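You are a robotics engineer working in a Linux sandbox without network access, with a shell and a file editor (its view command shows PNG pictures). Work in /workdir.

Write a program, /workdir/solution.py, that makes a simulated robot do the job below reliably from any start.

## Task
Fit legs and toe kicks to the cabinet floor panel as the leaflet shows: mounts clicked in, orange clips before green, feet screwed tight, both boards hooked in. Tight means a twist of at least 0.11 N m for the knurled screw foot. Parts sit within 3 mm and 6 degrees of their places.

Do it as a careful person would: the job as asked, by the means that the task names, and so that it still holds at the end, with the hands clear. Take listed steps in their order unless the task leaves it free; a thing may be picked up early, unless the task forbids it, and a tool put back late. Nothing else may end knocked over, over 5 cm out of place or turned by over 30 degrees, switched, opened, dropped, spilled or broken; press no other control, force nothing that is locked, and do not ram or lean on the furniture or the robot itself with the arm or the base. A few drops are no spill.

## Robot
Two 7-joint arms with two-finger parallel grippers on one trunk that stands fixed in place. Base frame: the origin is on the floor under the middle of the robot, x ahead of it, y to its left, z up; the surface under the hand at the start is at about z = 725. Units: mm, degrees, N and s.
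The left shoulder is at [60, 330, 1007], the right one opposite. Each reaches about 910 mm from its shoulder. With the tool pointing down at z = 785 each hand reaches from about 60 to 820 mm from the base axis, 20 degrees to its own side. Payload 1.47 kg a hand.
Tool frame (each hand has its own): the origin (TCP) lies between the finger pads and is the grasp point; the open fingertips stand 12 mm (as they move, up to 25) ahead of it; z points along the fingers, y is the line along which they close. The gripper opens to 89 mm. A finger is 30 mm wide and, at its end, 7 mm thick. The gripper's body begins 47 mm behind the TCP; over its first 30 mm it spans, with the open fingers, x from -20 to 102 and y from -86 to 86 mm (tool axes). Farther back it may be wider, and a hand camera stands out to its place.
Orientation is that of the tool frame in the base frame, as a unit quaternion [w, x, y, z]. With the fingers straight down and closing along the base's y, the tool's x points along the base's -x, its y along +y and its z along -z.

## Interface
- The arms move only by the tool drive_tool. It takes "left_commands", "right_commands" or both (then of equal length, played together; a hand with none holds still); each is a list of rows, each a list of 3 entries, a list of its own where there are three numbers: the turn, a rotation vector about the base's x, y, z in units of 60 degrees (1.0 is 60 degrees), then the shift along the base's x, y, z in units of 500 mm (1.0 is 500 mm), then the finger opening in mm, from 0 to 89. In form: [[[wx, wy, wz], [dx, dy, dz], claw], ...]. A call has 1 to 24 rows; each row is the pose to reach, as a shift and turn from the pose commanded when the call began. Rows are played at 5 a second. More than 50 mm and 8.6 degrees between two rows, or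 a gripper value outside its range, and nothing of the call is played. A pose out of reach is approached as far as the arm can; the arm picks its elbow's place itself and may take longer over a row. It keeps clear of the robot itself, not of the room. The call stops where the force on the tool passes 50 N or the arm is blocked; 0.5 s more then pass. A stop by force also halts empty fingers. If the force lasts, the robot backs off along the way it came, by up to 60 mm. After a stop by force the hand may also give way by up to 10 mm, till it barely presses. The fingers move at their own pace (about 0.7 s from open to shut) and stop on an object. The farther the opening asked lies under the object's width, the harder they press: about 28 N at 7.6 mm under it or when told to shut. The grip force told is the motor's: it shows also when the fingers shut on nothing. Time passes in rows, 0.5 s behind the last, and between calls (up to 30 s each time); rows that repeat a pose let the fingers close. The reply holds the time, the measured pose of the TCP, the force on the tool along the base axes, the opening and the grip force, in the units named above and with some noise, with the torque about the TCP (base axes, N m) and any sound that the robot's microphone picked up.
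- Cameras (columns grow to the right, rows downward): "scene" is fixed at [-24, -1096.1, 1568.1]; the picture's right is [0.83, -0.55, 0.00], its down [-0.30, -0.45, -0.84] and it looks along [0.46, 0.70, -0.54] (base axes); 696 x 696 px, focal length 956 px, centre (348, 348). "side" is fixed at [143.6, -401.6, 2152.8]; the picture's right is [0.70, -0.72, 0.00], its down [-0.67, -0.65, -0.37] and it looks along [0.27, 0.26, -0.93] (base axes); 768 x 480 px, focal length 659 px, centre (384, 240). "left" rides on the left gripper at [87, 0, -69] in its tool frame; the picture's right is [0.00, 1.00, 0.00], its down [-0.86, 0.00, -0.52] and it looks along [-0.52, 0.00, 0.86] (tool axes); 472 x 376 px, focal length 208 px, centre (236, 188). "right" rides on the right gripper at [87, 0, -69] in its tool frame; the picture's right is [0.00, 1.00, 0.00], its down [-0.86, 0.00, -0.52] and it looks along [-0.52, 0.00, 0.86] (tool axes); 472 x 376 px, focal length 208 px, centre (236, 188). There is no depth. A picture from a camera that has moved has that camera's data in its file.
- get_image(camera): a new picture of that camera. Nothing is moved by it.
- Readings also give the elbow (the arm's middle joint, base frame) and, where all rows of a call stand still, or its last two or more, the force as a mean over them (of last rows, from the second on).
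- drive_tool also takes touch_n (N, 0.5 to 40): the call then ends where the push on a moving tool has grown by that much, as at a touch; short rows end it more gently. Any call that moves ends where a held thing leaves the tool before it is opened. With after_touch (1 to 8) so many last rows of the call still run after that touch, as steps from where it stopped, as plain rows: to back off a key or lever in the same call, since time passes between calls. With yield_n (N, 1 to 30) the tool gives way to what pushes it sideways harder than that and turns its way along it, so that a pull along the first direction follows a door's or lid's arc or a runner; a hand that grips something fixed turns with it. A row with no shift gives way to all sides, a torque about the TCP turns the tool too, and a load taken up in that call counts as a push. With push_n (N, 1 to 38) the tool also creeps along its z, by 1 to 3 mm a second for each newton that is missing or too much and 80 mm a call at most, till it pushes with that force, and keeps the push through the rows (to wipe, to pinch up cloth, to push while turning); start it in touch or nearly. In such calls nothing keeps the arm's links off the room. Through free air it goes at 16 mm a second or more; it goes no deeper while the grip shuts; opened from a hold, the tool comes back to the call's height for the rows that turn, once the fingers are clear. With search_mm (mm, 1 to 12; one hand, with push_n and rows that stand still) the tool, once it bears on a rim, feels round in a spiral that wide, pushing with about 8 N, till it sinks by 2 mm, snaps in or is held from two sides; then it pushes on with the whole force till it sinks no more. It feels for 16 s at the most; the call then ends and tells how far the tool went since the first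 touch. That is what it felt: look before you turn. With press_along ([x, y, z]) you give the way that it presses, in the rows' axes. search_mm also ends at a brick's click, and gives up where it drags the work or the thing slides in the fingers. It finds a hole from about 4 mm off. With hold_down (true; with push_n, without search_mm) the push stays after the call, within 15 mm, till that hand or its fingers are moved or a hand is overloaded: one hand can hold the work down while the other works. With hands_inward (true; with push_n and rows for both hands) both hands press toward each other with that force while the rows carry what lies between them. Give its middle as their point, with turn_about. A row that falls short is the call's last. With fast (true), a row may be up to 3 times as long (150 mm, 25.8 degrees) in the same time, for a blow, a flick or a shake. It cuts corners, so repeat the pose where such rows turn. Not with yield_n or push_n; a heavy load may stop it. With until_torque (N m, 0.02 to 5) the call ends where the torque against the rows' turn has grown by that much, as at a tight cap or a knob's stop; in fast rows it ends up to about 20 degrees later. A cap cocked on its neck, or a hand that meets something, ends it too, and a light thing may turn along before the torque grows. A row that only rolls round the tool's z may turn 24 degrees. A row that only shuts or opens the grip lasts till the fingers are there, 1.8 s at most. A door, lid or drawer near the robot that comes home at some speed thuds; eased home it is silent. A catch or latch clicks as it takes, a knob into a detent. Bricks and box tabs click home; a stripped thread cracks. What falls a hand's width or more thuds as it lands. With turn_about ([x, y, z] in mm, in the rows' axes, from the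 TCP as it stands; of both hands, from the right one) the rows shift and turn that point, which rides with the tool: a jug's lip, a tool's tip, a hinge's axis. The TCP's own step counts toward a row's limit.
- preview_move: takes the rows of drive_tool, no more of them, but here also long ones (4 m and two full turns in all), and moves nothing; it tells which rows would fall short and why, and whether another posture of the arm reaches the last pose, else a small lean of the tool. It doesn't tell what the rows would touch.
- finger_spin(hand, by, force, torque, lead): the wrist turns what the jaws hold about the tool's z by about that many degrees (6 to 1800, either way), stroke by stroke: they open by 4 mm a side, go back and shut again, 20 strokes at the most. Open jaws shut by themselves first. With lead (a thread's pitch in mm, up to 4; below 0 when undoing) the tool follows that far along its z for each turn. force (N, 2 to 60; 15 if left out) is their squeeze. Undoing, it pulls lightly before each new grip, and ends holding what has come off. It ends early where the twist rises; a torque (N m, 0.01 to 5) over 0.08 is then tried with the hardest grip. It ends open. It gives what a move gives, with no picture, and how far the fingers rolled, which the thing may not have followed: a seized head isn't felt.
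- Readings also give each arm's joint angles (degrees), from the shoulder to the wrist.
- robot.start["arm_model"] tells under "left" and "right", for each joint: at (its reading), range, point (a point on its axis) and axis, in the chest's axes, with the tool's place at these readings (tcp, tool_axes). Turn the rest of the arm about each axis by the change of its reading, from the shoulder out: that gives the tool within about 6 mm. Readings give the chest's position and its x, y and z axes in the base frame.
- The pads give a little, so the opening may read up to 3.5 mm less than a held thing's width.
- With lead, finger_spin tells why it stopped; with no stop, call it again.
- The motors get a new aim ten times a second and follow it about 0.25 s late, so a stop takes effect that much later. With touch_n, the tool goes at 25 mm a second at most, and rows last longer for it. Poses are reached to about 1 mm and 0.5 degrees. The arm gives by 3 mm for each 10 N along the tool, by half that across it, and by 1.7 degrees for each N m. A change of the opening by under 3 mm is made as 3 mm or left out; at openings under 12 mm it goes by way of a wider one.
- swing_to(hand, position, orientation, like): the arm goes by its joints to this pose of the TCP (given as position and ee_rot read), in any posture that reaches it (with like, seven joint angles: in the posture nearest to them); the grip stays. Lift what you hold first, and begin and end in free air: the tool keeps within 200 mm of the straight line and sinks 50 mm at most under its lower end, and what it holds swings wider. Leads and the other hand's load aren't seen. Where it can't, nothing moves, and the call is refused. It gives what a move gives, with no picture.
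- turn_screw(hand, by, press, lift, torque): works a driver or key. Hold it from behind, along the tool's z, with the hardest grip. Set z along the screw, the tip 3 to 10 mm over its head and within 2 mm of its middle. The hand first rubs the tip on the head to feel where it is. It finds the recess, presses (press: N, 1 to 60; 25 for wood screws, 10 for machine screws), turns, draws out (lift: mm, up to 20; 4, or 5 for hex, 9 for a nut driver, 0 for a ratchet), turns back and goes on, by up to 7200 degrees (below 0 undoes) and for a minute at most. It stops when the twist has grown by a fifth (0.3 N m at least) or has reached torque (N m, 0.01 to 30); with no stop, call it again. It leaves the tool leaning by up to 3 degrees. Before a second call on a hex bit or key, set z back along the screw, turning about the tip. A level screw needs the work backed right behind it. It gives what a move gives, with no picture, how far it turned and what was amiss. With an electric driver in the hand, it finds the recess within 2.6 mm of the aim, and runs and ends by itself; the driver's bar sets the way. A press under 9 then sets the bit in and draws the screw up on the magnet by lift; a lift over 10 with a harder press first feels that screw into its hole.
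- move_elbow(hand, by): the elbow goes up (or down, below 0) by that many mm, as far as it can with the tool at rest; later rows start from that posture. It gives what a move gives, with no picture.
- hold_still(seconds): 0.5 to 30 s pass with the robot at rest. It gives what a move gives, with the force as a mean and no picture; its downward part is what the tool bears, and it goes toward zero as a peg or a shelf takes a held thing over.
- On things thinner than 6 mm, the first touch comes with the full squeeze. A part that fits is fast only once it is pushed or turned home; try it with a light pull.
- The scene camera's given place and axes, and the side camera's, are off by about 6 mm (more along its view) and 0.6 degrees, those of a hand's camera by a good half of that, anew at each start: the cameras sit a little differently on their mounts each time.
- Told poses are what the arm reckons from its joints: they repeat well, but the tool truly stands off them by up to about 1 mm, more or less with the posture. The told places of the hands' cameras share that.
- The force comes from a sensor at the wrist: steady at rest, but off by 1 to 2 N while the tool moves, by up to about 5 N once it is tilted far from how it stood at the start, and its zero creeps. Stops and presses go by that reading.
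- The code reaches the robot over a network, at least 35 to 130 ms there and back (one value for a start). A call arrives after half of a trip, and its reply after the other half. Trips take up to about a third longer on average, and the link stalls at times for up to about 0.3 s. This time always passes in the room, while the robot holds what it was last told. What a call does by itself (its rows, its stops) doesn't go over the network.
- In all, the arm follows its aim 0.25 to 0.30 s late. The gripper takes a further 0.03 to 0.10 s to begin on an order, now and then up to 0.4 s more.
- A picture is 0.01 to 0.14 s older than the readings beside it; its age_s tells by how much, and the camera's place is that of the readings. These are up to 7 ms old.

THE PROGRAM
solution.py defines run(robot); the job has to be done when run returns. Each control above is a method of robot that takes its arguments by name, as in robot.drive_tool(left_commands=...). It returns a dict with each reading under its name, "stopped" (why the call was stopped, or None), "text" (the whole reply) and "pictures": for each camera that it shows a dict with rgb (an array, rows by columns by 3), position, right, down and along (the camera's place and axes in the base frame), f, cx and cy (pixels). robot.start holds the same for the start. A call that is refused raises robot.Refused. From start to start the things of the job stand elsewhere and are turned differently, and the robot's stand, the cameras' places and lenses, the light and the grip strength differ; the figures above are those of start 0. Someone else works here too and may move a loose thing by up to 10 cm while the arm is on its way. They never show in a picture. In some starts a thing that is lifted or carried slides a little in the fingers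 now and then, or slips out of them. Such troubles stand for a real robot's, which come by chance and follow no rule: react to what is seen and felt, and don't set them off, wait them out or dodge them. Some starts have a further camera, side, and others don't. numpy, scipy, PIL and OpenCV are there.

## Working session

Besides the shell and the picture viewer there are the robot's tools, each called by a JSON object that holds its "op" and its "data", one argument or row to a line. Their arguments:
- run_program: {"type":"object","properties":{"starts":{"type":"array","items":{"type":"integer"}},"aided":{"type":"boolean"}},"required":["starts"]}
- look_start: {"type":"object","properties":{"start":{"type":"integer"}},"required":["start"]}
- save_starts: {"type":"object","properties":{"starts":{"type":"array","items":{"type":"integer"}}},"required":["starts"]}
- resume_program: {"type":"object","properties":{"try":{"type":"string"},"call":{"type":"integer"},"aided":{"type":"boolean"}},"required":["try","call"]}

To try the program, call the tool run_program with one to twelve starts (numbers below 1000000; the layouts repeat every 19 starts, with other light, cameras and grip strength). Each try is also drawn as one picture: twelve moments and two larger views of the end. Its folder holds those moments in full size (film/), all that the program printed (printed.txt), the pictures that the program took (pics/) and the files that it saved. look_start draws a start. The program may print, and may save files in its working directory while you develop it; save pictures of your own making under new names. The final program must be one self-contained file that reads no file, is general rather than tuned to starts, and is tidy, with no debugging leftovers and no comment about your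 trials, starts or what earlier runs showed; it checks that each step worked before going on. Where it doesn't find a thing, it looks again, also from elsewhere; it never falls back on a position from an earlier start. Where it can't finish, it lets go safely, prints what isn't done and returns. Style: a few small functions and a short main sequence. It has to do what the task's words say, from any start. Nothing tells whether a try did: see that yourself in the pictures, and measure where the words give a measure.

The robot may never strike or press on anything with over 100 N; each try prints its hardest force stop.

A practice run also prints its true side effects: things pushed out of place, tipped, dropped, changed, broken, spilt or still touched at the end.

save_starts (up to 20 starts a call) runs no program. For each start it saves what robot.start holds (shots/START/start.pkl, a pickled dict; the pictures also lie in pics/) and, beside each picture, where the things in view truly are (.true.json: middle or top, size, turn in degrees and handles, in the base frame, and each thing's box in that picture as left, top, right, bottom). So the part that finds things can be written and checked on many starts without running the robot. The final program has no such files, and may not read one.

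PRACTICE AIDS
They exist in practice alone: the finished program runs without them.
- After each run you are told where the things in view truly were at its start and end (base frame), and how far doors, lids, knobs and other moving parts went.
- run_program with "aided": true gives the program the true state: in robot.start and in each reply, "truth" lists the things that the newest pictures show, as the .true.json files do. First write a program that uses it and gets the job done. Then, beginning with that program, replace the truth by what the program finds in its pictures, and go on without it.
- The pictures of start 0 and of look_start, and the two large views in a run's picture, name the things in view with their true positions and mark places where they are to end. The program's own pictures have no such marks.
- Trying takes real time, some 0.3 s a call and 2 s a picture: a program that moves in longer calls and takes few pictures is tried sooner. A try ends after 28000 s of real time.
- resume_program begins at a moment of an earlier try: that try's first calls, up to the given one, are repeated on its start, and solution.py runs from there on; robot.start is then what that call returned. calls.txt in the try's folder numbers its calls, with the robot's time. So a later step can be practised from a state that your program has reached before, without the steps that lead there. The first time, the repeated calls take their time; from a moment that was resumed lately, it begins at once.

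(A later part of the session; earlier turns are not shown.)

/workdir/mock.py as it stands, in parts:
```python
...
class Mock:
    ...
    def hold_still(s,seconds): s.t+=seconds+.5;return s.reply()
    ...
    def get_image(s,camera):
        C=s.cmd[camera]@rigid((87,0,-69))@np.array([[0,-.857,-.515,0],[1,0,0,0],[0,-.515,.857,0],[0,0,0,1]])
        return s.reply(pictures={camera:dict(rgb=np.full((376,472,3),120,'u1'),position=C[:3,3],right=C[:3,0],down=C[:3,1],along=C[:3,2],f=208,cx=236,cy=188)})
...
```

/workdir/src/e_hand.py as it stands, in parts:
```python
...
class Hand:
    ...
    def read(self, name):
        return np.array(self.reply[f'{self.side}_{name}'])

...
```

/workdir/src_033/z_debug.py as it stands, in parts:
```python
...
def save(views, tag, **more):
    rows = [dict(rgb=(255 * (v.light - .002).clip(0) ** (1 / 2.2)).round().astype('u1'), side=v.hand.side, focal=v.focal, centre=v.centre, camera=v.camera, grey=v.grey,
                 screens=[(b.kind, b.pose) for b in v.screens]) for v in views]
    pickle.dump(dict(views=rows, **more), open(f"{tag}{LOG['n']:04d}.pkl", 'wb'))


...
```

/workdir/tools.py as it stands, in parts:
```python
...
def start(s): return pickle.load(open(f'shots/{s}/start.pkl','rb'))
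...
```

```bash
cd /workdir && sed -n 1081,1400p solution.py
```

```text
def cheapest(costs, count):
    return dict(sorted(costs.items(), key=lambda item: item[1])[:count])


def set_downs(bench, part, picks, onward=None):
    """Moves of an upright part to the table; with onward (costs by hand and grasp), to where one of these holds it."""
    bodies = without(bench.bodies, part)
    reliefs, moves = reliefs_of(bodies), []
    for spot in spots(bench, bodies, part.shape.skin(12), range(0, part.shape.period or 360, 45)):
        later = [cost + onward[key] for key, cost in holds(bench, spot, onward, reliefs).items()] if onward else [0]
        if later:
            moves += [Move(4 + picks[choice] + cost + min(later) + apart(spot, part.pose) / 500, *choice, part, spot)
                      for choice, cost in holds(bench, spot, cheapest(picks, 12), reliefs).items()]
    return moves


def rightings(bench, part, picks):
    """Moves that put a leaning part on the table, as nearly upright as one grasp allows."""
    bodies, skin = without(bench.bodies, part), part.shape.skin(6)
    reliefs, moves = reliefs_of(bodies), []
    places = spots(bench, bodies, Shape(drum(25, (0, 1)), 1000).skin(8), [0])
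    places.sort(key=lambda spot: apart(spot, part.pose))
    for (hand, grasp), tilt in itertools.product(cheapest(picks, 200), range(-30, 81, 10)):
        attitude = tool(0, tilt) @ inv(grasp.pose)
        attitude = at(*-Body(part.kind, attitude).middle[:2], -apply(attitude, skin)[:, 2].min()) @ attitude
        rest = min(RESTS.get(part.kind, [0]), key=lambda rest: abs(rest - lean(attitude)))
        if abs(rest - lean(attitude)) > (16 if part.kind == 'leg' else 22):
            continue
        for place, yaw in itertools.product(places[:12], (-50, 0, 50)):
            goal = place @ at(yaw=heading(place[:3, 3] - hand.shoulder) + yaw) @ attitude
            cost = picks[hand, grasp] + strain(hand, goal @ grasp.pose, grasp.opening, 120, reliefs)
            cost += (rest + abs(rest - lean(goal))) / 5 + apart(place, part.pose) / 500
            if rest:  # what is left lying is best taken up from a new place, with its top toward the robot
                cost += 5 * (apart(place, part.pose) < 50) + 3 * goal[0, 2]
            moves.append(Move(cost, hand, grasp, part, goal))
    return [move for move in moves if move.cost < np.inf]


def removals(bench, part, picks):
    return (rightings if lean(part.pose) > 1 else set_downs)(bench, part, picks)


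def fittings(bench, slot, part=None):
    """For each (hand, grasp) that can fill the slot once that part is lifted, its cost and its turn about the seat."""
    choices = [(hand, grasp) for hand in bench.hands for grasp in grasps(slot.kind) if grasp.firm]
    reliefs, found, period = reliefs_of(without(bench.bodies, part)), {}, KINDS[slot.kind][0].period or 30
    for turn in range(0, 360, period):
        for choice, cost in holds(bench, bench.panel.pose @ slot.seat @ at(yaw=turn), choices, reliefs).items():
            found[choice] = min(found.get(choice, (np.inf, 0)), (cost + (choice[1].tilt / 16) ** 2, turn))
    return found


def deliveries(bench, slot, part):
    """The moves that bring this part into the slot, or to where another grasp can."""
    picks = pickups(bench, part, bench.bodies)
    if lean(part.pose) > 1 or part.kind != slot.kind:
        return removals(bench, part, picks)
    fits, seat = fittings(bench, slot, part), bench.panel.pose @ slot.seat
    moves = [Move(picks[choice] + cost, *choice, part, seat @ at(yaw=turn), turn)
             for choice, (cost, turn) in fits.items() if choice in picks]
    if picks and fits and all(move.cost > 8 for move in moves):
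        onward = {(hand, grasp): cost + grasp.cost for (hand, grasp), (cost, _) in fits.items()}
        moves += set_downs(bench, part, picks, cheapest(onward, 24))
    return moves


def clearings(bench, part):
    """Moves that take away a neighbour which keeps the hands from this part."""
    return [move for other in without(bench.loose, part)
            if apart(part.pose, other.pose) < 330 and pickups(bench, part, without(bench.bodies, other))
            for move in removals(bench, other, pickups(bench, other, bench.bodies))
            if apart(move.goal, part.pose) > max(220, apart(other.pose, part.pose) + 60)]


def feasible(bench, move):
    """Asks the robot whether the arm can do the whole move."""
    hand, take, leave = move.hand, move.part.pose @ move.grasp.pose, move.goal @ move.grasp.pose
    over_take = raised(take, bench.ceiling - move.part.pose[2, 3])
    over_leave = raised(leave, bench.ceiling - move.goal[2, 3])
    bench.use(hand)
    first, second = hand.between(hand.aim, over_take), hand.between(over_take, over_leave)
    return hand.can_follow([*first[:-1:4], over_take, take, over_take, *second[:-1:4], over_leave, leave][-24:])


def plan(bench, slot):
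    """The best move toward filling this slot. Parts that have been dropped come first."""
    own = [part for part in bench.loose if part.kind == slot.kind]
    for parts in [part for part in bench.loose if part.astray], own:
        for options in lambda part: deliveries(bench, slot, part), lambda part: clearings(bench, part):
            for move in sorted((move for part in parts for move in options(part)), key=lambda move: move.cost)[:30]:
                if feasible(bench, move):
                    return move
    raise Mishap(f'no {slot.kind} can be reached')


# ---------------------------------------------------------------- choosing a way

def best_of(costs, spread):
    """The parameters, about that far from zero, at which costs(rows of parameters) is least."""
    best, chance = np.zeros(len(spread)), np.random.default_rng(0)
    for width in np.repeat([1, 1, .5, .3, .2, .1], 3):
        trials = np.vstack([best, best + width * np.array(spread) * chance.normal(size=(20, len(spread)))])
        best = trials[costs(trials).argmin()]
    return best


def route(bench, hand, goal):
    """Poses from above the hand to above goal that clear everything, and the height of the ground under each.
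    An empty hand keeps high. A part is carried a finger's width up, over level ground where there is some."""
    shares, tight, wide = np.linspace(0, 1, 71), Relief(bench.bodies, 3), Relief(bench.bodies, 12)
    direct = hand.way(hand.aim, goal, np.clip(1.25 * shares - .125, 0, 1))
    waves = np.sin(np.pi * np.outer(shares, [1, 2, 3]))
    load = apply(direct, hand.held.skin(8) if hand.held else np.zeros((1, 3))).astype('f4')
    points = np.concatenate([apply(direct, hand.skin).astype('f4'), load], 1)
    floor = (TABLE if hand.held else bench.ceiling) - points[..., 2].min(1)

    def bowed(bows):
        poses, shifts = np.tile(direct, (len(bows), 1, 1, 1)), waves @ bows.reshape(-1, 3, 2)
        poses[..., :2, 3] += shifts
        track = poses[..., :2, 1::2] * [100, 1]
        steps = norm(np.diff(track, axis=1, prepend=track[:, :1]), axis=(2, 3))
        way, lifts = steps.cumsum(1), (wide.under(points, shifts) - points[..., 2]).max(2)
        ends = np.nonzero((way < 20) | (way > way[:, -1:] - 20))
        lifts[ends] = (tight.under(points[ends[1]], shifts[ends]) - points[ends[1], :, 2]).max(1)
        heights = direct[:, 2, 3] + np.maximum(lifts + 12, floor)
        heights[:, 0] = np.maximum(heights[:, 0], hand.aim[2, 3])
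        poses[..., 2, 3] = (heights[:, None] - np.abs(way[:, None] - way[..., None])).max(2)
        return poses, steps, wide.under(load, shifts)

    def costs(bows):
        poses, steps, ground = bowed(bows)
        shifts, risk = poses[..., :3, 3] - direct[:, :3, 3], 2 * np.maximum(np.abs(hand.stretch(poses) - 465) - 165, 0)
        if hand.held:
            x, _, z = np.moveaxis(load.min(1) + shifts, -1, 0)
            over_edge = np.maximum(bench.panel.pose[0, 3] - 175 - x, 0)
            risk += ((z - ground.min(2)) / 20) ** 2 + 4 * (np.ptp(ground, axis=2) > 3) + over_edge
        else:
            risk += (shifts[..., 2] - floor) / 30
        return (steps * risk).sum(1) + 3 * norm(np.diff(poses[..., :2, 3], axis=1), axis=2).sum(1)
    poses, _, ground = bowed(best_of(costs, [90, 90, 45, 45, 25, 25])[None])
    return poses[0], ground[0].max(1)


# ---------------------------------------------------------------- looking closely

def trueness(bench, view):
    """Notes where the work stands now. Returns what is left: the error of this view's height and lean."""
    edges = np.vstack([body.edges for body in bench.work])
    shift = offset(edges, [view], bench.bodies, bench.panel.pose, (5, 5, 1, .3, .3, 2), (8, 6, 4, 3, 2, 2))
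    seen, border = shift @ bench.panel.pose, rim(bench.panel)
    border = carried(shift, border[view.sees(border[:, :3], bench.bodies)])
    if len(border) > 30 and hits(view, border).mean() < .6:
        raise Mishap('the panel has been moved')
    bench.panel.pose = at(*seen[:2, 3], TABLE, heading(seen[:3, 0]))
    return seen @ inv(bench.panel.pose)


def pad_frame(hand):
    return at(*apply(hand.pose, np.array([0, 0, 12])), heading(hand.pose[:3, 1]) - 90)


def note_hold(hand, part):
    """Notes how a part that has been gripped, but not yet lifted, sits in the fingers and how it looks there."""
    view = hand.look()
    shifts = [offset(part.edges, [view], [part], pad_frame(hand), (2, 1, 1, .2, .3, .3), radii)
              for radii in ((3, 2, 2), (7, 4, 3, 2, 2))]
    edges = outline(part, view)
    shift = max(shifts, key=lambda shift: hits(view, carried(shift, edges)).sum())
    pose = (shift if 'board' in part.kind else levelled(view, shift, rim(part)[:, :3].mean(0))) @ part.pose
    hand.held = Body(part.kind, inv(hand.pose) @ pose)
    hand.marks = carried(inv(pose), traced(carried(shift, edges), view))


def look_holding(hand):
    """Takes a picture, and notes from it how the held part has slid in the fingers."""
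    view, frame, part = hand.look(), pad_frame(hand), Body(hand.held.kind, hand.pose @ hand.held.pose)
    if len(hand.marks) > 20:
        marks = carried(part.pose, hand.marks)
        shift = slide(view, marks, frame, part.skin(20)[:, 2].max() - frame[2, 3] + 18)
        if not np.allclose(shift, np.eye(4), atol=1e-3):
            shift = offset(carried(shift, marks), [view], [], frame, (.5, .1, 1, 0, 1, 0), (2, 2)) @ shift
        part.pose = shift @ part.pose
    hand.held.pose = inv(hand.pose) @ part.pose
    view.screens.append(part)
    return view


def seated_pose(bench, slot, move, view):
    """The hand's pose with the held part in its seat, from a picture of what takes the part."""
    error = trueness(bench, view)
    part = Body(slot.kind, bench.panel.pose @ slot.seat @ at(yaw=move.turn))
    edges = np.vstack([body.edges for body in bench.work if body.kind == slot.host])
    near = norm(edges[:, :2] - part.pose[:2, 3], axis=1) < norm(part.shape.high[:2]) + 20
    edges = edges[near & (edges[:, 2] > edges[near, 2].max() - 25)]
    view.camera, middle = inv(error) @ view.camera, edges[:, :3].mean(0)
    play = offset(edges, [view], bench.bodies, at(*middle), (.5, .5, 0, 0, 0, .5), (3, 2, 2))
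    view.camera = error @ view.camera
    seated = levelled(view, error @ play, middle) @ part.pose @ inv(move.hand.held.pose)
    if norm(turn_of(move.hand.held.pose @ move.grasp.pose)) > 4:
        if strain(move.hand, seated, move.grasp.opening, 20, reliefs_of(bench.bodies)) == np.inf:
            raise Mishap(f'the {slot.kind} has turned in the fingers')
    return seated


def sighted(part, view, bodies):
    """A copy of a standing part, moved to where this picture shows it, which may be a finger's width away."""
    trials = [refined(Body(part.kind, at(x, y) @ part.pose), [view], bodies) for x in (0, -7, 7) for y in (0, -7, 7)]
    return max(trials, key=lambda body: np.nansum(evidence(body, [view], bodies)[:2]) + .2 * (body is trials[0]))


def check_around(bench, view, place):
    """Makes sure that the loose things near a place still stand where they were seen."""
    for body in bench.loose:
        if apart(body.pose, place) < 200 and lean(body.pose) < 1:
            others = without(bench.bodies, body)
            now = refined(body, [view], others)
            score = evidence(now, [view], others)
            if score[:2].mean() < .3:
                raise Mishap(f'a {body.kind} has been moved')


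def check_seated(bench, slot, hand):
    """Makes sure that the part just fitted shows in its seat."""
    view = hand.look()
    trueness(bench, view)
    *others, part = bench.work
    now = refined(part, [view], others)
    along, across, colour = evidence(now, [view], others)
    if not (along + across + min(colour, .4) > 1.25 and apart(now.pose, part.pose) < 3):
        doubt(bench, slot)
        raise Mishap(f'the {slot.kind} does not show in its seat')


def doubt(bench, slot):
    bench.loose.append(Body(slot.kind, bench.panel.pose @ bench.filled.pop(slot)))


# ---------------------------------------------------------------- handling parts

def rise(bench, hand):
    height = bench.ceiling - apply(hand.aim, hand.skin)[:, 2].min()
    if height > 2:
        hand.glide(raised(hand.aim, height), 20)


def travel(bench, hand, goal):
    """Takes the empty hand to high above goal."""
    bench.use(hand)
    rise(bench, hand)
    hand.follow(route(bench, hand, goal)[0], 42)


def stages(poses, ground, risen):
    """A route, cut before each step up in the ground that does not follow close on the last."""
    way, cuts, last = norm(np.diff(poses[:, :3, 3], axis=0), axis=1).cumsum(), [], -risen
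    for index in np.flatnonzero(np.diff(ground) > 3):
        if last + 70 < way[index] < way[-1] - 15:
            cuts, last = [*cuts, index + 1], way[index]
    return np.split(poses, cuts)


def carry(bench, hand, goal):
    """Takes the held part to just above goal, by a new route whenever it has slid. Returns a picture from there."""
    for _ in range(6):
        skin, (poses, ground) = hand.held.skin(50), route(bench, hand, goal @ inv(hand.held.pose))
        risen = poses[0, 2, 3] - hand.aim[2, 3]
        if risen > 2:
            hand.glide(poses[0], 20)
        for stage in stages(poses, ground, risen):
            hand.follow(stage, 22)
            view = look_holding(hand)
            if np.abs(hand.held.skin(50) - skin).max() > 3:
                break
        else:
            return view
    raise Mishap(f'the {hand.held.kind} keeps sliding')


def gripping(hand, grasp):
    return abs(hand.read('opening') - grasp.width) < (4 if grasp.firm else 11)


def check_grip(hand, grasp):
    if not gripping(hand, grasp):
        raise Mishap('the part is not in the fingers')


def pick(bench, move):
    hand, part = move.hand, move.part
    hand.opening = move.grasp.opening
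    travel(bench, hand, part.pose @ move.grasp.pose)
    for height in np.ptp(part.skin(50)[:, 2]) + 10, 0:
        view = hand.look()
        check_around(bench, view, part.pose)
        if lean(part.pose) < 1:
            part.pose = sighted(part, view, without(bench.bodies, part)).pose
        goal = part.pose @ move.grasp.pose
        hand.glide(raised(goal, hand.aim[2, 3] - goal[2, 3]))
        if hand.lower(raised(goal, min(height, hand.aim[2, 3] - goal[2, 3])), 5) > 2.5:
            raise Mishap(f'something lies in the way to a {part.kind}')
    hand.grip(0)
    check_grip(hand, move.grasp)
    pose = hand.pose @ inv(move.grasp.pose)
    note_hold(hand, Body(part.kind, raised(pose, part.pose[2, 3] - pose[2, 3])))
    bench.loose.remove(part)


def let_go(bench, hand, opening):
    """Opens the fingers, drops whatever push the arm still has, and rises."""
    hand.held = None
    hand.grip(opening)
    hand.ease()
    rise(bench, hand)


def set_down(bench, move):
    """Tells whether the part is sure to stand where it was meant to."""
    hand = move.hand
    carry(bench, hand, move.goal)
```

```bash
cd /workdir && sed -n 1401,1610p solution.py
```

```text
    above = hand.lower(raised(move.goal, -12) @ inv(hand.held.pose), 4) - 12
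    bench.loose.append(Body(move.part.kind, move.goal))
    let_go(bench, hand, move.grasp.opening)
    return abs(above) < 5 and lean(move.part.pose) < 1


def press(hand, force):
    hand.drive([hand.aim] * 12, push_n=force, yield_n=2, press_along=[0, 0, -1])


def sink(bench, slot, move, view):
    """Lowers the part into its seat. Where it meets a rim, it is lifted and aimed anew, a little wider each time."""
    hand = move.hand
    for attempt in range(10):
        beside = .35 * max(0, attempt - 1) ** .5 * np.array([np.cos(2.4 * attempt), np.sin(2.4 * attempt)])
        seated = at(*beside) @ seated_pose(bench, slot, move, view)
        hand.glide(raised(seated, max(hand.aim[2, 3] - seated[2, 3], (slot.rims[0] + 4) * (attempt == 0))), 5)
        height = hand.lower(raised(seated, -8), 10, 2.6) - 8
        check_grip(hand, move.grasp)
        if height < -7:
            raise Mishap(f'nothing bears the {slot.kind}')
        if 3 < height < .55 * slot.rims[-1]:
            press(hand, 8)
        if hand.pose[2, 3] - seated[2, 3] < min(5, .55 * slot.rims[-1]):
            return
        hand.glide(raised(hand.aim, 7), 5)
        view = look_holding(hand)
    raise Mishap(f'the {slot.kind} would not go in')


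def centre(bench, slot, move):
    """Draws a board that is hooked in to the middle of its play."""
    hand = move.hand
    x, y = (seated_pose(bench, slot, move, look_holding(hand)) - hand.pose)[:2, 3]
    hand.glide(at(x, y, .5) @ hand.aim)


def click(hand):
    for force in 26, 30, 34:
        if 'snap' not in hand.heard:
            press(hand, force)
    if 'snap' not in hand.heard:
        raise Mishap('the mount did not click in')


def insert(bench, slot, move):
    hand = move.hand
    view = carry(bench, hand, move.goal @ (at(5, -5) if 'board' in slot.kind else at()))
    hand.heard = ''
    sink(bench, slot, move, view)
    if slot.kind == 'mount':
        click(hand)
    if 'board' in slot.kind:
        centre(bench, slot, move)
    bench.filled[slot] = slot.seat
    let_go(bench, hand, move.grasp.opening)
    check_seated(bench, slot, hand)


# ---------------------------------------------------------------- screwing a foot tight

def screwed(angle):
    """How a foot moves as it is turned clockwise by this angle."""
    return at(z=-PITCH * angle / 360, yaw=-angle)


def strokes(bench, foot):
    """The ways to turn a foot at this pose, best first: hand, grasp, its first pose on the foot, and its sweep."""
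    reliefs, found = reliefs_of([body for body in bench.bodies if apart(body.pose, foot) > 5]), []
    by_tilt = {grasp.tilt: grasp for grasp in grasps('foot') if grasp.tilt >= 0}
    for hand, grasp in itertools.product(bench.hands, by_tilt.values()):
        facing = heading(foot[:3, 3] - hand.shoulder) - heading((foot @ grasp.pose)[:3, 1]) - 90
        poses = [at(yaw=facing + yaw) @ grasp.pose for yaw in range(120, -121, -8)]
        for fits, run in itertools.groupby(poses, lambda p: strain(hand, foot @ p, grasp.opening, 25, reliefs) < 2):
            run = list(run)
            if fits and len(run) > 5:
                found.append((hand, grasp, run[0], 8 * len(run) - 8))
    return sorted(found, key=lambda entry: entry[1].tilt * 3 - entry[3])


def reach_foot(bench, slot):
    """Puts a hand round the foot. Returns that hand, its grasp and sweep, and the foot's pose as it is seen."""
    foot = bench.panel.pose @ bench.filled[slot]
    for hand, grasp, first, sweep in strokes(bench, foot):
        bench.use(hand)
        stroke = [foot @ screwed(angle) @ first for angle in np.linspace(0, sweep, 11)]
        if hand.can_follow(hand.between(hand.aim, foot @ first)[::4] + stroke):
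            break
    else:
        raise Mishap('no hand can turn the foot')
    hand.opening = grasp.opening
    travel(bench, hand, foot @ first)
    foot = trueness(bench, hand.look()) @ bench.panel.pose @ bench.filled[slot]
    hand.glide(raised(foot @ first, hand.aim[2, 3] - (foot @ first)[2, 3]))
    if hand.lower(foot @ first, 5) > 2.5:
        raise Mishap('something lies in the way to the foot')
    return hand, grasp, sweep, foot, first


def turn_foot(hand, grasp, foot, first, angles, twist):
    """One stroke through these angles, and back with open fingers. Returns its angle, and if that twist ended it."""
    resisted = not hand.drive([foot @ screwed(angle) @ first for angle in angles], until_torque=twist)
    if resisted and 'torque' not in hand.reply['stopped']:
        raise Mishap('the hand was held up at the foot')
    angle = min(range(0, angles[-1] + 1), key=lambda a: norm(turn_of(inv(foot @ screwed(a) @ first) @ hand.pose)))
    hand.grip(grasp.opening)
    back = np.linspace(angle, 0, angle // 16 + 2)[1:]
    hand.move([foot @ at(z=-PITCH * angle / 360, yaw=-a) @ first for a in back], fast=True)
    return angle, resisted


def tighten(bench, slot):
    """Runs the foot down in long strokes, then turns it slowly till it has twice stood the twist."""
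    hand, grasp, sweep, foot, first = reach_foot(bench, slot)
    stops, resisted = 0, False
    for _ in range(90):
        hand.grip(0)
        if not gripping(hand, grasp):
            break
        left = int((bench.filled[slot][2, 3] - slot.seat[2, 3] + THREAD) * 360 / PITCH) - 72
        slowly = resisted or left < 16
        angles = range(2, 41, 2) if slowly else range(8, min(sweep, left) + 1, 8)
        angle, resisted = turn_foot(hand, grasp, foot, first, angles, TIGHT if slowly else .25)
        foot, bench.filled[slot] = (raised(pose, -PITCH * angle / 360) for pose in (foot, bench.filled[slot]))
        stops = stops + 1 if slowly and resisted else 0
        if stops >= 2 and left < 400:
            bench.filled[slot] = raised(slot.seat, -THREAD)
            return rise(bench, hand)
        if left < -700:
            break
    doubt(bench, slot)
    raise Mishap('the foot does not get tight')


# ---------------------------------------------------------------- the job

def begin(bench):
    """Lifts the hands straight up, whatever their posture, and surveys the bench, anew if that goes wrong."""
    for hand in bench.hands:
        if hand.aim[2, 3] < WAITING:
            hand.drive([raised(hand.aim, WAITING - hand.aim[2, 3])])
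    for _ in range(2):
        with contextlib.suppress(Mishap, bench.robot.Refused):
            return survey(bench)
    survey(bench)


def free(bench, hand):
    """Takes a hand out of whatever it was doing. What it still holds is put on the table."""
    hand.rest()
    if hand.held and hand.read('opening') > 6:
        hand.ease()
        part = look_holding(hand).screens[-1]
        grasp = Grasp(inv(hand.held.pose), hand.read('opening'), 0, 0, False)
        moves = set_downs(bench, part, {(hand, grasp): 0}) or rightings(bench, part, {(hand, grasp): 0})
        if moves:
            return set_down(bench, min(moves, key=lambda move: move.cost))
        hand.lower(raised(hand.aim, TABLE - part.skin(20)[:, 2].min()), 4)
    if hand.held:
        bench.loose.append(Body(hand.held.kind, hand.pose @ hand.held.pose))
    let_go(bench, hand, max(hand.opening, min(OPEN, int(hand.read('opening')) + 10)))


def fill(bench, slot):
    """Brings a part into the slot, by way of the table if need be, and makes it fast."""
    move, troubled = None, False
    for _ in range(16):
        try:
            if troubled:
                free(bench, bench.active)
                bench.active.park()
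                resurvey(bench)
            troubled = False
            if slot not in bench.filled:
                move = plan(bench, slot)
                pick(bench, move)
                if move.turn is None:
                    troubled = not set_down(bench, move)
                    continue
                insert(bench, slot, move)
            if slot.kind == 'foot':
                tighten(bench, slot)
            return
        except (Mishap, bench.robot.Refused) as mishap:
            print(f'Looking again, as {mishap}.')
            troubled = True
            if move:
                move.grasp.cost += .5
    raise Mishap(f'a {slot.kind} could not be fitted')


def retire(bench):
    """Lets go safely and takes the hands out of the way."""
    with contextlib.suppress(Mishap, bench.robot.Refused):
        if bench.panel:
            free(bench, bench.active)
        for hand in bench.hands:
            hand.park()


def run(robot):
    bench, done = Bench(robot), 0
    try:
        begin(bench)
        for slot in SLOTS:
            fill(bench, slot)
            done += 1
    except Exception as trouble:
        print(f'Stopped: {trouble}. Not done:', ', '.join(slot.kind for slot in SLOTS[done:]))
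    retire(bench)
```

```bash
cd /workdir && cat > /tmp/seq.py <<'E'
import sys,re
for r in sys.argv[1:]:
    L=[l.split() for l in open(f'runs/{r}/calls.txt')]
    ab={'drive_tool':'d','swing_to':'S','preview_move':'p','hold_still':'h','get_image':'G'}
    s=''.join(ab.get(l[3],'?') for l in L)
    print(r,len(s))
    for m in re.finditer(r'(p+d+hG){5}',s):
        i=m.start(); print('  tour at call',L[i][0],L[i][1],'s  before:',s[max(0,i-30):i])
E
python3 /tmp/seq.py 033_start149 033_start147 033_start144 033_start142; cat runs/033_start149/pics/1052_right.json | head -40
```

```text
033_start149 995
  tour at call 32 50.5 s  before: SSpdhGSpdhGSpdhGpdhGSpdhGpdhGS
  tour at call 57 72.2 s  before: pdhGSpdhGpdhGpdhGpdhGpdhGpdhGS
  tour at call 434 636.4 s  before: ddddSdhGpddhGddhGdddhGddhdSddS
  tour at call 459 657.1 s  before: dSddSpdhGpdhGpdhGpdhGpdhGpdhGS
  tour at call 479 673.1 s  before: GpdhGpdhGSpdhGpdhGpdhGpdhGpdhG
033_start147 1015
  tour at call 31 48.8 s  before: SSpdhGSpdhGSpdhGpdhGSpdhGpdhGS
  tour at call 56 68.5 s  before: pdhGSpdhGpdhGpdhGpdhGpdhGpdhGS
  tour at call 932 1612.0 s  before: dddhGddhGdhGddhGhShGddhGddSddS
  tour at call 957 1632.8 s  before: dSddSpdhGpdhGpdhGpdhGpdhGpdhGS
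033_start144 1075
  tour at call 32 51.6 s  before: SSpdhGSpdhGSpdhGpdhGSpdhGpdhGS
  tour at call 57 73.2 s  before: pdhGSpdhGpdhGpdhGpdhGpdhGpdhGS
  tour at call 329 482.5 s  before: hGdhGdddSdhGdSpdhGddhGddhdSddS
  tour at call 354 503.9 s  before: dSddSpdhGpdhGpdhGpdhGpdhGpdhGS
  tour at call 394 575.7 s  before: hGpdhGpdhGpdhGpdhGddhGddhdSddS
  tour at call 419 598.0 s  before: dSddSpdhGpdhGpdhGpdhGpdhGpdhGS
033_start142 1101
  tour at call 32 46.8 s  before: SSpdhGSpdhGSpdhGpdhGSpdhGpdhGS
  tour at call 57 66.4 s  before: pdhGSpdhGpdhGpdhGpdhGpdhGpdhGS
  tour at call 329 462.0 s  before: dhGdddSdhGpdhGddhGdddhGdhdSddS
  tour at call 354 481.4 s  before: dSddSpdhGpdhGpdhGpdhGpdhGpdhGS
  tour at call 426 593.8 s  before: dhGddhGdhGddhShGddhGddhGddSddS
  tour at call 451 613.7 s  before: dSddSpdhGpdhGpdhGpdhGpdhGpdhGS
{"position": [683.7, -241.9, 972.4], "right": [-0.0001, -1.0, -0.0036], "down": [-0.8551, -0.0018, 0.5185], "along": [-0.5185, 0.0031, -0.8551], "f": 208.1, "cx": 236.0, "cy": 188.0, "age_s": 0.038}
```

```bash
cd /workdir && cat > /tmp/around.py <<'E'
import sys,re,glob,json
from PIL import Image, ImageDraw
def pics(run,call,n_before,n_after):
    L=[l.split() for l in open(f'runs/{run}/calls.txt')]
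    G=[(int(l[0]),l[1]) for l in L if l[3]=='get_image']
    ps=sorted(glob.glob(f'runs/{run}/pics/*_right.png')+glob.glob(f'runs/{run}/pics/*_left.png'),key=lambda p:int(re.search(r'/(\d+)_[a-z]+.png',p).group(1)))
    ps=ps[len(ps)-len(G):]
    k=sum(c<call for c,_ in G)
    return [(ps[i],G[i]) for i in range(k-n_before,k+n_after)]
rows=[('033_start149',434),('033_start147',932),('033_start144',329),('033_start144',394)]
M=Image.new('RGB',(472*4,376*len(rows)))
for j,(r,c) in enumerate(rows):
    for i,(p,g) in enumerate(pics(r,c,3,1)):
        im=Image.open(p).convert('RGB').resize((472,376))
        d=json.load(open(p[:-3]+'json'))
        ImageDraw.Draw(im).text((4,4),f"{r[-8:]} call {g[0]} t {g[1]} {p.split('/')[-1]} {d['position']}",fill='yellow')
        M.paste(im,(i*472,j*376))
M.save('/tmp/m_ar.png')
E
python3 /tmp/around.py; sed -n 415,436p runs/033_start149/calls.txt; echo; sed -n 312,330p runs/033_start144/calls.txt; echo; sed -n 380,395p runs/033_start144/calls.txt
```

```text
415 607.2 s hold_still
416 607.3 s get_image
417 608.3 s drive_tool
418 613.3 s drive_tool
419 614.4 s hold_still
420 614.5 s get_image
421 615.5 s drive_tool
422 617.3 s drive_tool
423 618.8 s drive_tool
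424 619.9 s hold_still
425 620.0 s get_image
426 622.3 s drive_tool
427 627.7 s drive_tool
428 628.8 s hold_still
429 629.8 s drive_tool
430 630.6 s swing_to
431 632.3 s drive_tool
432 635.1 s drive_tool
433 636.3 s swing_to
434 636.4 s preview_move
435 638.2 s drive_tool
436 639.2 s hold_still

312 458.4 s swing_to
313 458.6 s preview_move
314 462.3 s drive_tool
315 463.5 s hold_still
316 463.6 s get_image
317 464.7 s drive_tool
318 469.7 s drive_tool
319 470.9 s hold_still
320 470.9 s get_image
321 472.0 s drive_tool
322 473.9 s drive_tool
323 475.0 s hold_still
324 476.4 s drive_tool
325 477.2 s swing_to
326 479.3 s drive_tool
327 481.5 s drive_tool
328 482.4 s swing_to
329 482.5 s preview_move
330 483.7 s drive_tool

380 556.9 s hold_still
381 557.0 s get_image
382 558.1 s drive_tool
383 563.1 s drive_tool
384 564.2 s hold_still
385 564.3 s get_image
386 565.3 s drive_tool
387 567.2 s drive_tool
388 568.3 s hold_still
389 569.3 s drive_tool
390 570.1 s swing_to
391 572.1 s drive_tool
392 574.5 s drive_tool
393 575.5 s swing_to
394 575.7 s preview_move
395 576.9 s drive_tool
```

View /tmp/m_ar.png

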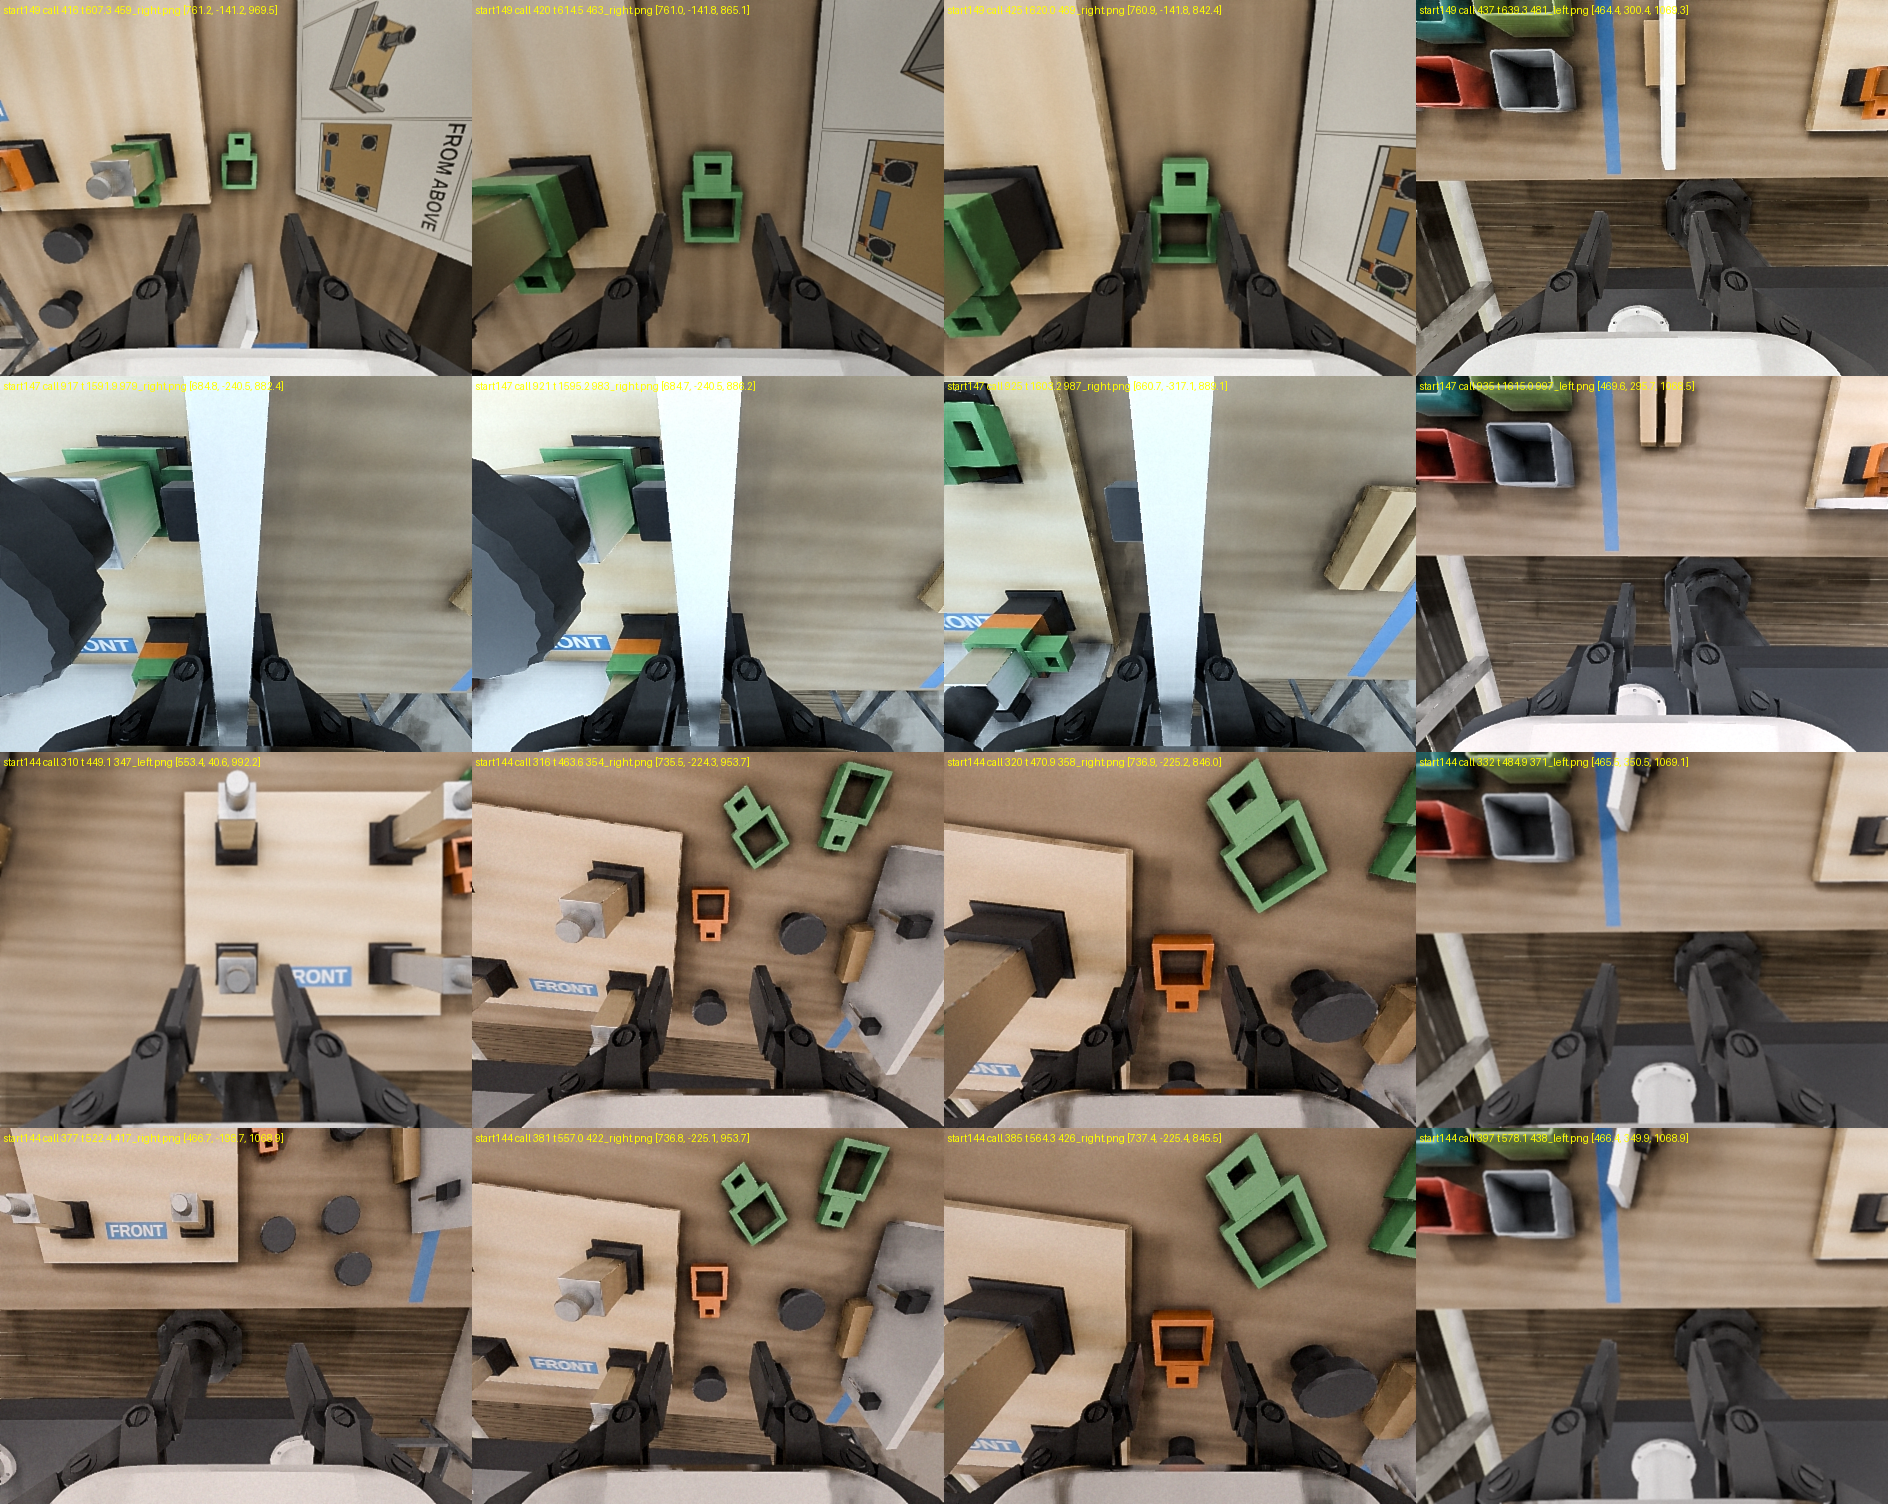

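```bash
cd /workdir && cmp solution.py final_033.py && cat > solution.py <<'E'
def run(robot):
    print(robot.start['text'])
    print(robot.hold_still(seconds=.5)['text'])
    for c in ('right', 'scene', 'left'):
        robot.get_image(camera=c)
E
```

```text
(no output)
```

{"op": "resume_program", "data": {
  "try": "033_start144",
  "call": 322
}}

```text
start 144: the program ran to its end; ended at 475 s after 4 calls; force stops 0; side effects: plinth base is still touched; picture: runs/034_start144/film.png
truly, at the start (base frame, mm): square cabinet leg middle [706.0, 206.0, 772.0], turned 78.0 degrees; square cabinet leg middle [765.0, -16.0, 772.0], turned 68.0 degrees; square cabinet leg middle [789.0, 158.0, 772.0], turned -136.0 degrees; square cabinet leg middle [868.0, 177.0, 772.0], turned -29.0 degrees; orange kick clip middle [638.0, -239.0, 732.0], turned -82.0 degrees; orange kick clip middle [875.0, -411.0, 732.0], turned -30.0 degrees; green kick clip middle [734.0, -268.0, 732.0], turned 135.0 degrees; green kick clip middle [758.0, -351.0, 732.0], turned -92.0 degrees; long toe kick middle [674.0, 343.0, 779.0], turned 165.0 degrees; short toe kick middle [618.0, -438.0, 779.0], turned 14.0 degrees; black leg mount middle [450.0, 170.0, 740.0], turned -111.0 degrees; knurled screw foot middle [497.0, -258.0, 743.0], turned -148.0 degrees; black leg mount middle [441.0, 276.0, 740.0], turned -113.0 degrees; knurled screw foot middle [448.0, -374.0, 743.0], turned 84.0 degrees; black leg mount middle [625.0, 195.0, 740.0], turned 155.0 degrees; knurled screw foot middle [637.0, -344.0, 743.0], turned 101.0 degrees
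truly, at the end (base frame, mm): square cabinet leg middle [660.0, -140.0, 793.0], turned 91.0 degrees; square cabinet leg middle [660.0, 40.0, 793.0], turned 90.0 degrees; square cabinet leg middle [521.0, -140.0, 793.0], turned 180.0 degrees; square cabinet leg middle [521.0, 40.0, 793.0], turned 0.0 degrees; orange kick clip middle [638.0, -239.0, 732.0], turned -82.0 degrees; orange kick clip middle [875.0, -411.0, 732.0], turned -30.0 degrees; green kick clip middle [734.0, -268.0, 732.0], turned 135.0 degrees; green kick clip middle [758.0, -351.0, 732.0], turned -92.0 degrees; long toe kick middle [674.0, 343.0, 779.0], turned 165.0 degrees; short toe kick middle [618.0, -438.0, 779.0], turned 14.0 degrees; black leg mount middle [660.0, -140.0, 752.0], turned 180.0 degrees; knurled screw foot middle [497.0, -258.0, 743.0], turned -148.0 degrees; black leg mount middle [520.0, 40.0, 752.0], turned -90.0 degrees; knurled screw foot middle [448.0, -374.0, 743.0], turned 84.0 degrees; black leg mount middle [660.0, 40.0, 752.0], turned -180.0 degrees; knurled screw foot middle [637.0, -344.0, 743.0], turned 101.0 degrees
time_s: 473.9
left_position: [450.0, 461.9, 1000.0]
left_ee_rot: [0.0, 0.991, -0.002, 0.131]
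left_wrist_force: [-1.1, -0.2, 0.8]
left_wrist_torque: [0.01, -0.13, 0.01]
left_opening: 40.0
left_grip_force: 0.0
left_joint angles: [-9.7, -23.1, -10.3, 138.2, 1.4, 50.4, -20.7]
left_elbow: [-8.0, 327.9, 1297.1]
right_position: [651.4, -237.5, 757.9]
right_ee_rot: [-0.001, 0.998, 0.064, 0.001]
right_wrist_force: [-0.1, 0.1, 0.1]
right_wrist_torque: [-0.03, 0.0, 0.0]
right_opening: 50.0
right_grip_force: 0.0
right_joint angles: [6.7, 40.1, 2.5, 96.0, -2.2, 43.9, 2.9]
right_elbow: [286.9, -301.0, 1197.0]
right joints allow a turn about the tool's z of: [200.0, -210.0]
chest position: [0.1, -0.2, 1007.0]
chest axes: [[1.0, 0.0, 0.0], [0.0, 1.0, 0.0], [0.0, 0.0, 1.0]]
stopped in row 5 (right hand): the force on the tool changed by as much as was asked; the commanded pose now lies on the row's line, as far along as the tool got
time_s: 475.0
left_position: [450.0, 461.9, 1000.0]
left_ee_rot: [0.0, 0.991, -0.002, 0.131]
left_wrist_force: [-1.1, 0.0, 0.9]
left_mean force: [-1.06, -0.23, 0.88]
left_wrist_torque: [-0.01, -0.12, 0.0]
left_opening: 40.0
left_grip_force: 0.0
left_joint angles: [-9.7, -23.1, -10.3, 138.2, 1.4, 50.4, -20.7]
left_elbow: [-8.0, 327.9, 1297.1]
right_position: [651.5, -237.4, 757.9]
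right_ee_rot: [0.0, 0.998, 0.064, 0.001]
right_wrist_force: [0.0, 0.5, 0.3]
right_mean force: [-0.13, 0.23, 0.33]
right_wrist_torque: [-0.09, 0.03, 0.0]
right_opening: 50.0
right_grip_force: 0.1
right_joint angles: [6.8, 40.1, 2.5, 96.0, -2.2, 43.9, 3.0]
right_elbow: [286.9, -301.0, 1197.0]
chest position: [0.1, -0.2, 1007.0]
chest axes: [[1.0, 0.0, 0.0], [0.0, 1.0, 0.0], [0.0, 0.0, 1.0]]
```

{"op": "resume_program", "data": {
  "try": "033_start149",
  "call": 427
}}

```text
start 149: the program ran to its end; ended at 629 s after 4 calls; force stops 0; side effects: none; picture: runs/035_start149/film.png
truly, at the start (base frame, mm): square cabinet leg middle [426.0, -157.0, 772.0], turned -143.0 degrees; square cabinet leg middle [839.0, 244.0, 772.0], turned 158.0 degrees; square cabinet leg middle [656.0, 339.0, 772.0], turned -129.0 degrees; square cabinet leg middle [549.0, 363.0, 772.0], turned -2.0 degrees; orange kick clip middle [644.0, -314.0, 732.0], turned -90.0 degrees; orange kick clip middle [452.0, -307.0, 732.0], turned -155.0 degrees; green kick clip middle [738.0, -315.0, 732.0], turned -90.0 degrees; green kick clip middle [758.0, -201.0, 732.0], turned 177.0 degrees; long toe kick middle [566.0, 272.0, 779.0], turned -179.0 degrees; short toe kick middle [739.0, -478.0, 775.0], turned -106.0 degrees; black leg mount middle [664.0, 153.0, 740.0], turned -25.0 degrees; knurled screw foot middle [640.0, -394.0, 743.0], turned 17.0 degrees; black leg mount middle [467.0, 155.0, 740.0], turned 19.0 degrees; knurled screw foot middle [481.0, -417.0, 743.0], turned 100.0 degrees; black leg mount middle [569.0, 124.0, 740.0], turned -180.0 degrees; knurled screw foot middle [534.0, -296.0, 743.0], turned -162.0 degrees
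truly, at the end (base frame, mm): square cabinet leg middle [661.0, -189.0, 793.0], turned 180.0 degrees; square cabinet leg middle [661.0, -10.0, 793.0], turned 180.0 degrees; square cabinet leg middle [520.0, -9.0, 793.0], turned -180.0 degrees; square cabinet leg middle [521.0, -190.0, 793.0], turned 180.0 degrees; orange kick clip middle [508.0, -9.0, 774.0], turned -90.0 degrees; orange kick clip middle [508.0, -191.0, 774.0], turned -90.0 degrees; green kick clip middle [661.0, -201.0, 774.0], turned 0.0 degrees; green kick clip middle [597.0, -93.0, 750.0], turned 55.0 degrees; long toe kick middle [566.0, 272.0, 779.0], turned -179.0 degrees; short toe kick middle [739.0, -478.0, 775.0], turned -106.0 degrees; black leg mount middle [520.0, -10.0, 752.0], turned 0.0 degrees; knurled screw foot middle [640.0, -394.0, 743.0], turned 17.0 degrees; black leg mount middle [660.0, -190.0, 752.0], turned 0.0 degrees; knurled screw foot middle [481.0, -417.0, 743.0], turned 100.0 degrees; black leg mount middle [660.0, -10.0, 752.0], turned -180.0 degrees; knurled screw foot middle [534.0, -296.0, 743.0], turned -162.0 degrees
time_s: 627.7
left_position: [449.7, 461.7, 1000.2]
left_ee_rot: [0.0, 0.991, -0.001, 0.132]
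left_wrist_force: [0.2, -0.2, 0.0]
left_wrist_torque: [0.01, 0.04, 0.01]
left_opening: 49.9
left_grip_force: 0.1
left_joint angles: [-9.5, -23.2, -10.5, 138.3, 1.3, 50.3, -20.6]
left_elbow: [-9.0, 328.2, 1296.8]
right_position: [579.8, -84.1, 787.8]
right_ee_rot: [0.038, 0.894, -0.439, 0.078]
right_wrist_force: [-0.5, 0.1, 0.0]
right_wrist_torque: [0.0, -0.07, -0.02]
right_opening: 7.9
right_grip_force: 3.0
right_joint angles: [27.5, 32.2, 0.7, 104.4, -15.2, 42.6, 91.5]
right_elbow: [238.0, -236.9, 1227.2]
right joints allow a turn about the tool's z of: [130.0, -290.0]
chest position: [-0.1, -0.0, 1007.0]
chest axes: [[1.0, 0.0, 0.0], [0.0, 1.0, 0.0001], [0.0, -0.0001, 1.0]]
stopped in row 24 (right hand): the held thing left the tool; the commanded pose is now the measured one
time_s: 628.8
left_position: [449.7, 461.8, 1000.1]
left_ee_rot: [0.0, 0.991, -0.001, 0.132]
left_wrist_force: [0.3, 0.1, 0.0]
left_mean force: [0.27, -0.02, -0.05]
left_wrist_torque: [-0.02, 0.06, -0.01]
left_opening: 49.9
left_grip_force: 0.2
left_joint angles: [-9.5, -23.2, -10.5, 138.3, 1.3, 50.3, -20.6]
left_elbow: [-9.0, 328.2, 1296.8]
right_position: [579.9, -83.9, 788.0]
right_ee_rot: [0.038, 0.895, -0.438, 0.079]
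right_wrist_force: [-0.6, 0.3, 0.7]
right_mean force: [-0.38, 0.17, 0.49]
right_wrist_torque: [0.0, -0.06, -0.01]
right_opening: 0.0
right_grip_force: 21.5
right_joint angles: [27.5, 32.2, 0.7, 104.4, -15.3, 42.6, 91.5]
right_elbow: [238.0, -236.9, 1227.2]
chest position: [-0.1, 0.1, 1007.0]
chest axes: [[1.0, 0.0, 0.0], [0.0, 1.0, 0.0], [0.0, 0.0, 1.0]]
```

```bash
cd /workdir && cp final_033.py solution.py && ls runs | tail -3
```

```text
033_start150
034_start144
035_start149
```

```bash
cd /workdir && grep -n "f'a {\| a {" src/*.py; grep -n "slipped out" -B3 src/*.py; echo; for r in $(ls -d runs/02[0-7]_* | tail -14); do echo $r $(grep -ci "torque\|twist" $r/printed.txt); done; grep -i "torque\|twist\|stroke" $(ls -d runs/026_* | tail -1)/printed.txt | tail -20 | cut -c1-200
```

```text
src/e_hand.py:82:                raise Mishap(f'a {self.held.kind} slipped out of the fingers')
src/f_bench.py:134:        raise LookupError(f'a {min(bench.missing)} is nowhere to be seen')
src/h_act.py:85:                raise Mishap(f'a {body.kind} has been moved')
src/h_act.py:170:            raise Mishap(f'something lies in the way to a {part.kind}')
src/h_act.py:390:    raise Mishap(f'a {slot.kind} could not be fitted')
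src/e_hand.py-79-            self.heard += self.reply.get('heard') or ''
src/e_hand.py-80-            log_call(self, len(poses), options)  #dbg
src/e_hand.py-81-            if self.held and self.read('opening') < 6:
src/e_hand.py:82:                raise Mishap(f'a {self.held.kind} slipped out of the fingers')

runs/026_start204 0
runs/026_start205 0
runs/026_start206 0
runs/026_start207 0
runs/026_start208 0
runs/026_start209 0
runs/027_start200 0
runs/027_start201 0
runs/027_start202 0
runs/027_start203 0
runs/027_start204 0
runs/027_start205 0
runs/027_start206 0
runs/027_start207 0
```

```bash
cd /workdir && grep -n "def log_call" -A14 src/*.py | cut -c1-220; grep -n "#dbg" src/h_act.py | cut -c1-200 | tail -8; ls runs | cut -c1-3 | uniq -c | tr '\n' ' '; echo; tail -150 runs/025_*/printed.txt | grep -i "until\|turn" | tail -14 | cut -c1-220
```

```text
src/z_debug.py:23:def log_call(hand, count, options):
src/z_debug.py-24-    r = hand.reply
src/z_debug.py-25-    log('   .', hand.side[0], count, options or '', hand.read('position'), 'F', hand.read('wrist_force'), 'T', hand.read('wrist_torque'), 'o', hand.read('opening'),
src/z_debug.py-26-        'q', hand.read('joint angles').round().astype(int), (r['stopped'] or '')[:60], r.get('heard') or '', *[k for k in r if 'reach' in k])
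src/z_debug.py-27-
src/z_debug.py-28-
src/z_debug.py-29-def log_bench(bench):
src/z_debug.py-30-    for b in bench.bodies:
src/z_debug.py-31-        log('body', b.kind, brief(b.pose), b.middle.round())
src/z_debug.py-32-    save_state(bench)
src/z_debug.py-33-
src/z_debug.py-34-
src/z_debug.py-35-def save_state(bench):
src/z_debug.py-36-    hands = [{k: v for k, v in h.__dict__.items() if k not in ('robot', 'reply', 'held')} | {'held': h.held and (h.held.kind, h.held.pose)} for h in bench.hands]
src/z_debug.py-37-    pack = lambda bodies: [(b.kind, b.pose) for b in bodies]
320:        log('STROKE', angle, 2088 - left + angle, slowly, resisted)  #dbg
371:                log('MOVE', SLOTS.index(slot), move.part.kind, brief(move.part.pose), move.hand.side, move.grasp.tilt, move.grasp.width, move.turn, round(move.cost, 1))  #dbg
378:                save_state(bench)  #dbg
380:            save_state(bench)  #dbg
383:            log('MISHAP', mishap)  #dbg
388:            LOG['mishaps'] = LOG.get('mishaps', 0) + 1  #dbg
389:            if LOG['mishaps'] > MISHAPS: raise  #dbg
410:        log(traceback.format_exc())  #dbg
      1 002       1 003       1 004       1 005       1 006       1 007       1 008       1 009       4 010      12 011       2 012       1 013       2 014      12 015       3 016      12 017       1 018       8 019       8 020      11 021       1 022       1 023      12 024       3 025      10 026       8 027      12 028      12 029       1 031       1 032      12 033       1 034       1 035 tail: option used in invalid context -- 1
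```

```bash
cd /workdir && python3 - <<'E'
import glob,re,numpy as np
vals=[]
for f in sorted(glob.glob('runs/02[0-7]_*/printed.txt')):
    L=open(f).read().splitlines()
    prev=None
    for i,l in enumerate(L):
        if 'until_torque' in l and 'torque' in l.split('q [')[-1]:
            m=re.search(r'T \[([^\]]*)\]',l)
            if m and "0.17" in l.split('}')[0]:
                vals.append(abs(float(m.group(1).split()[2])))
vals=np.array(vals);print(len(vals),np.percentile(vals,[0,1,5,50,95,100]) if len(vals) else '')
E
grep -h "until_torque': 0.17" runs/024_*/printed.txt | grep "against\|grown\|stopped" | head -5 | cut -c1-260
```

```text
0 
```

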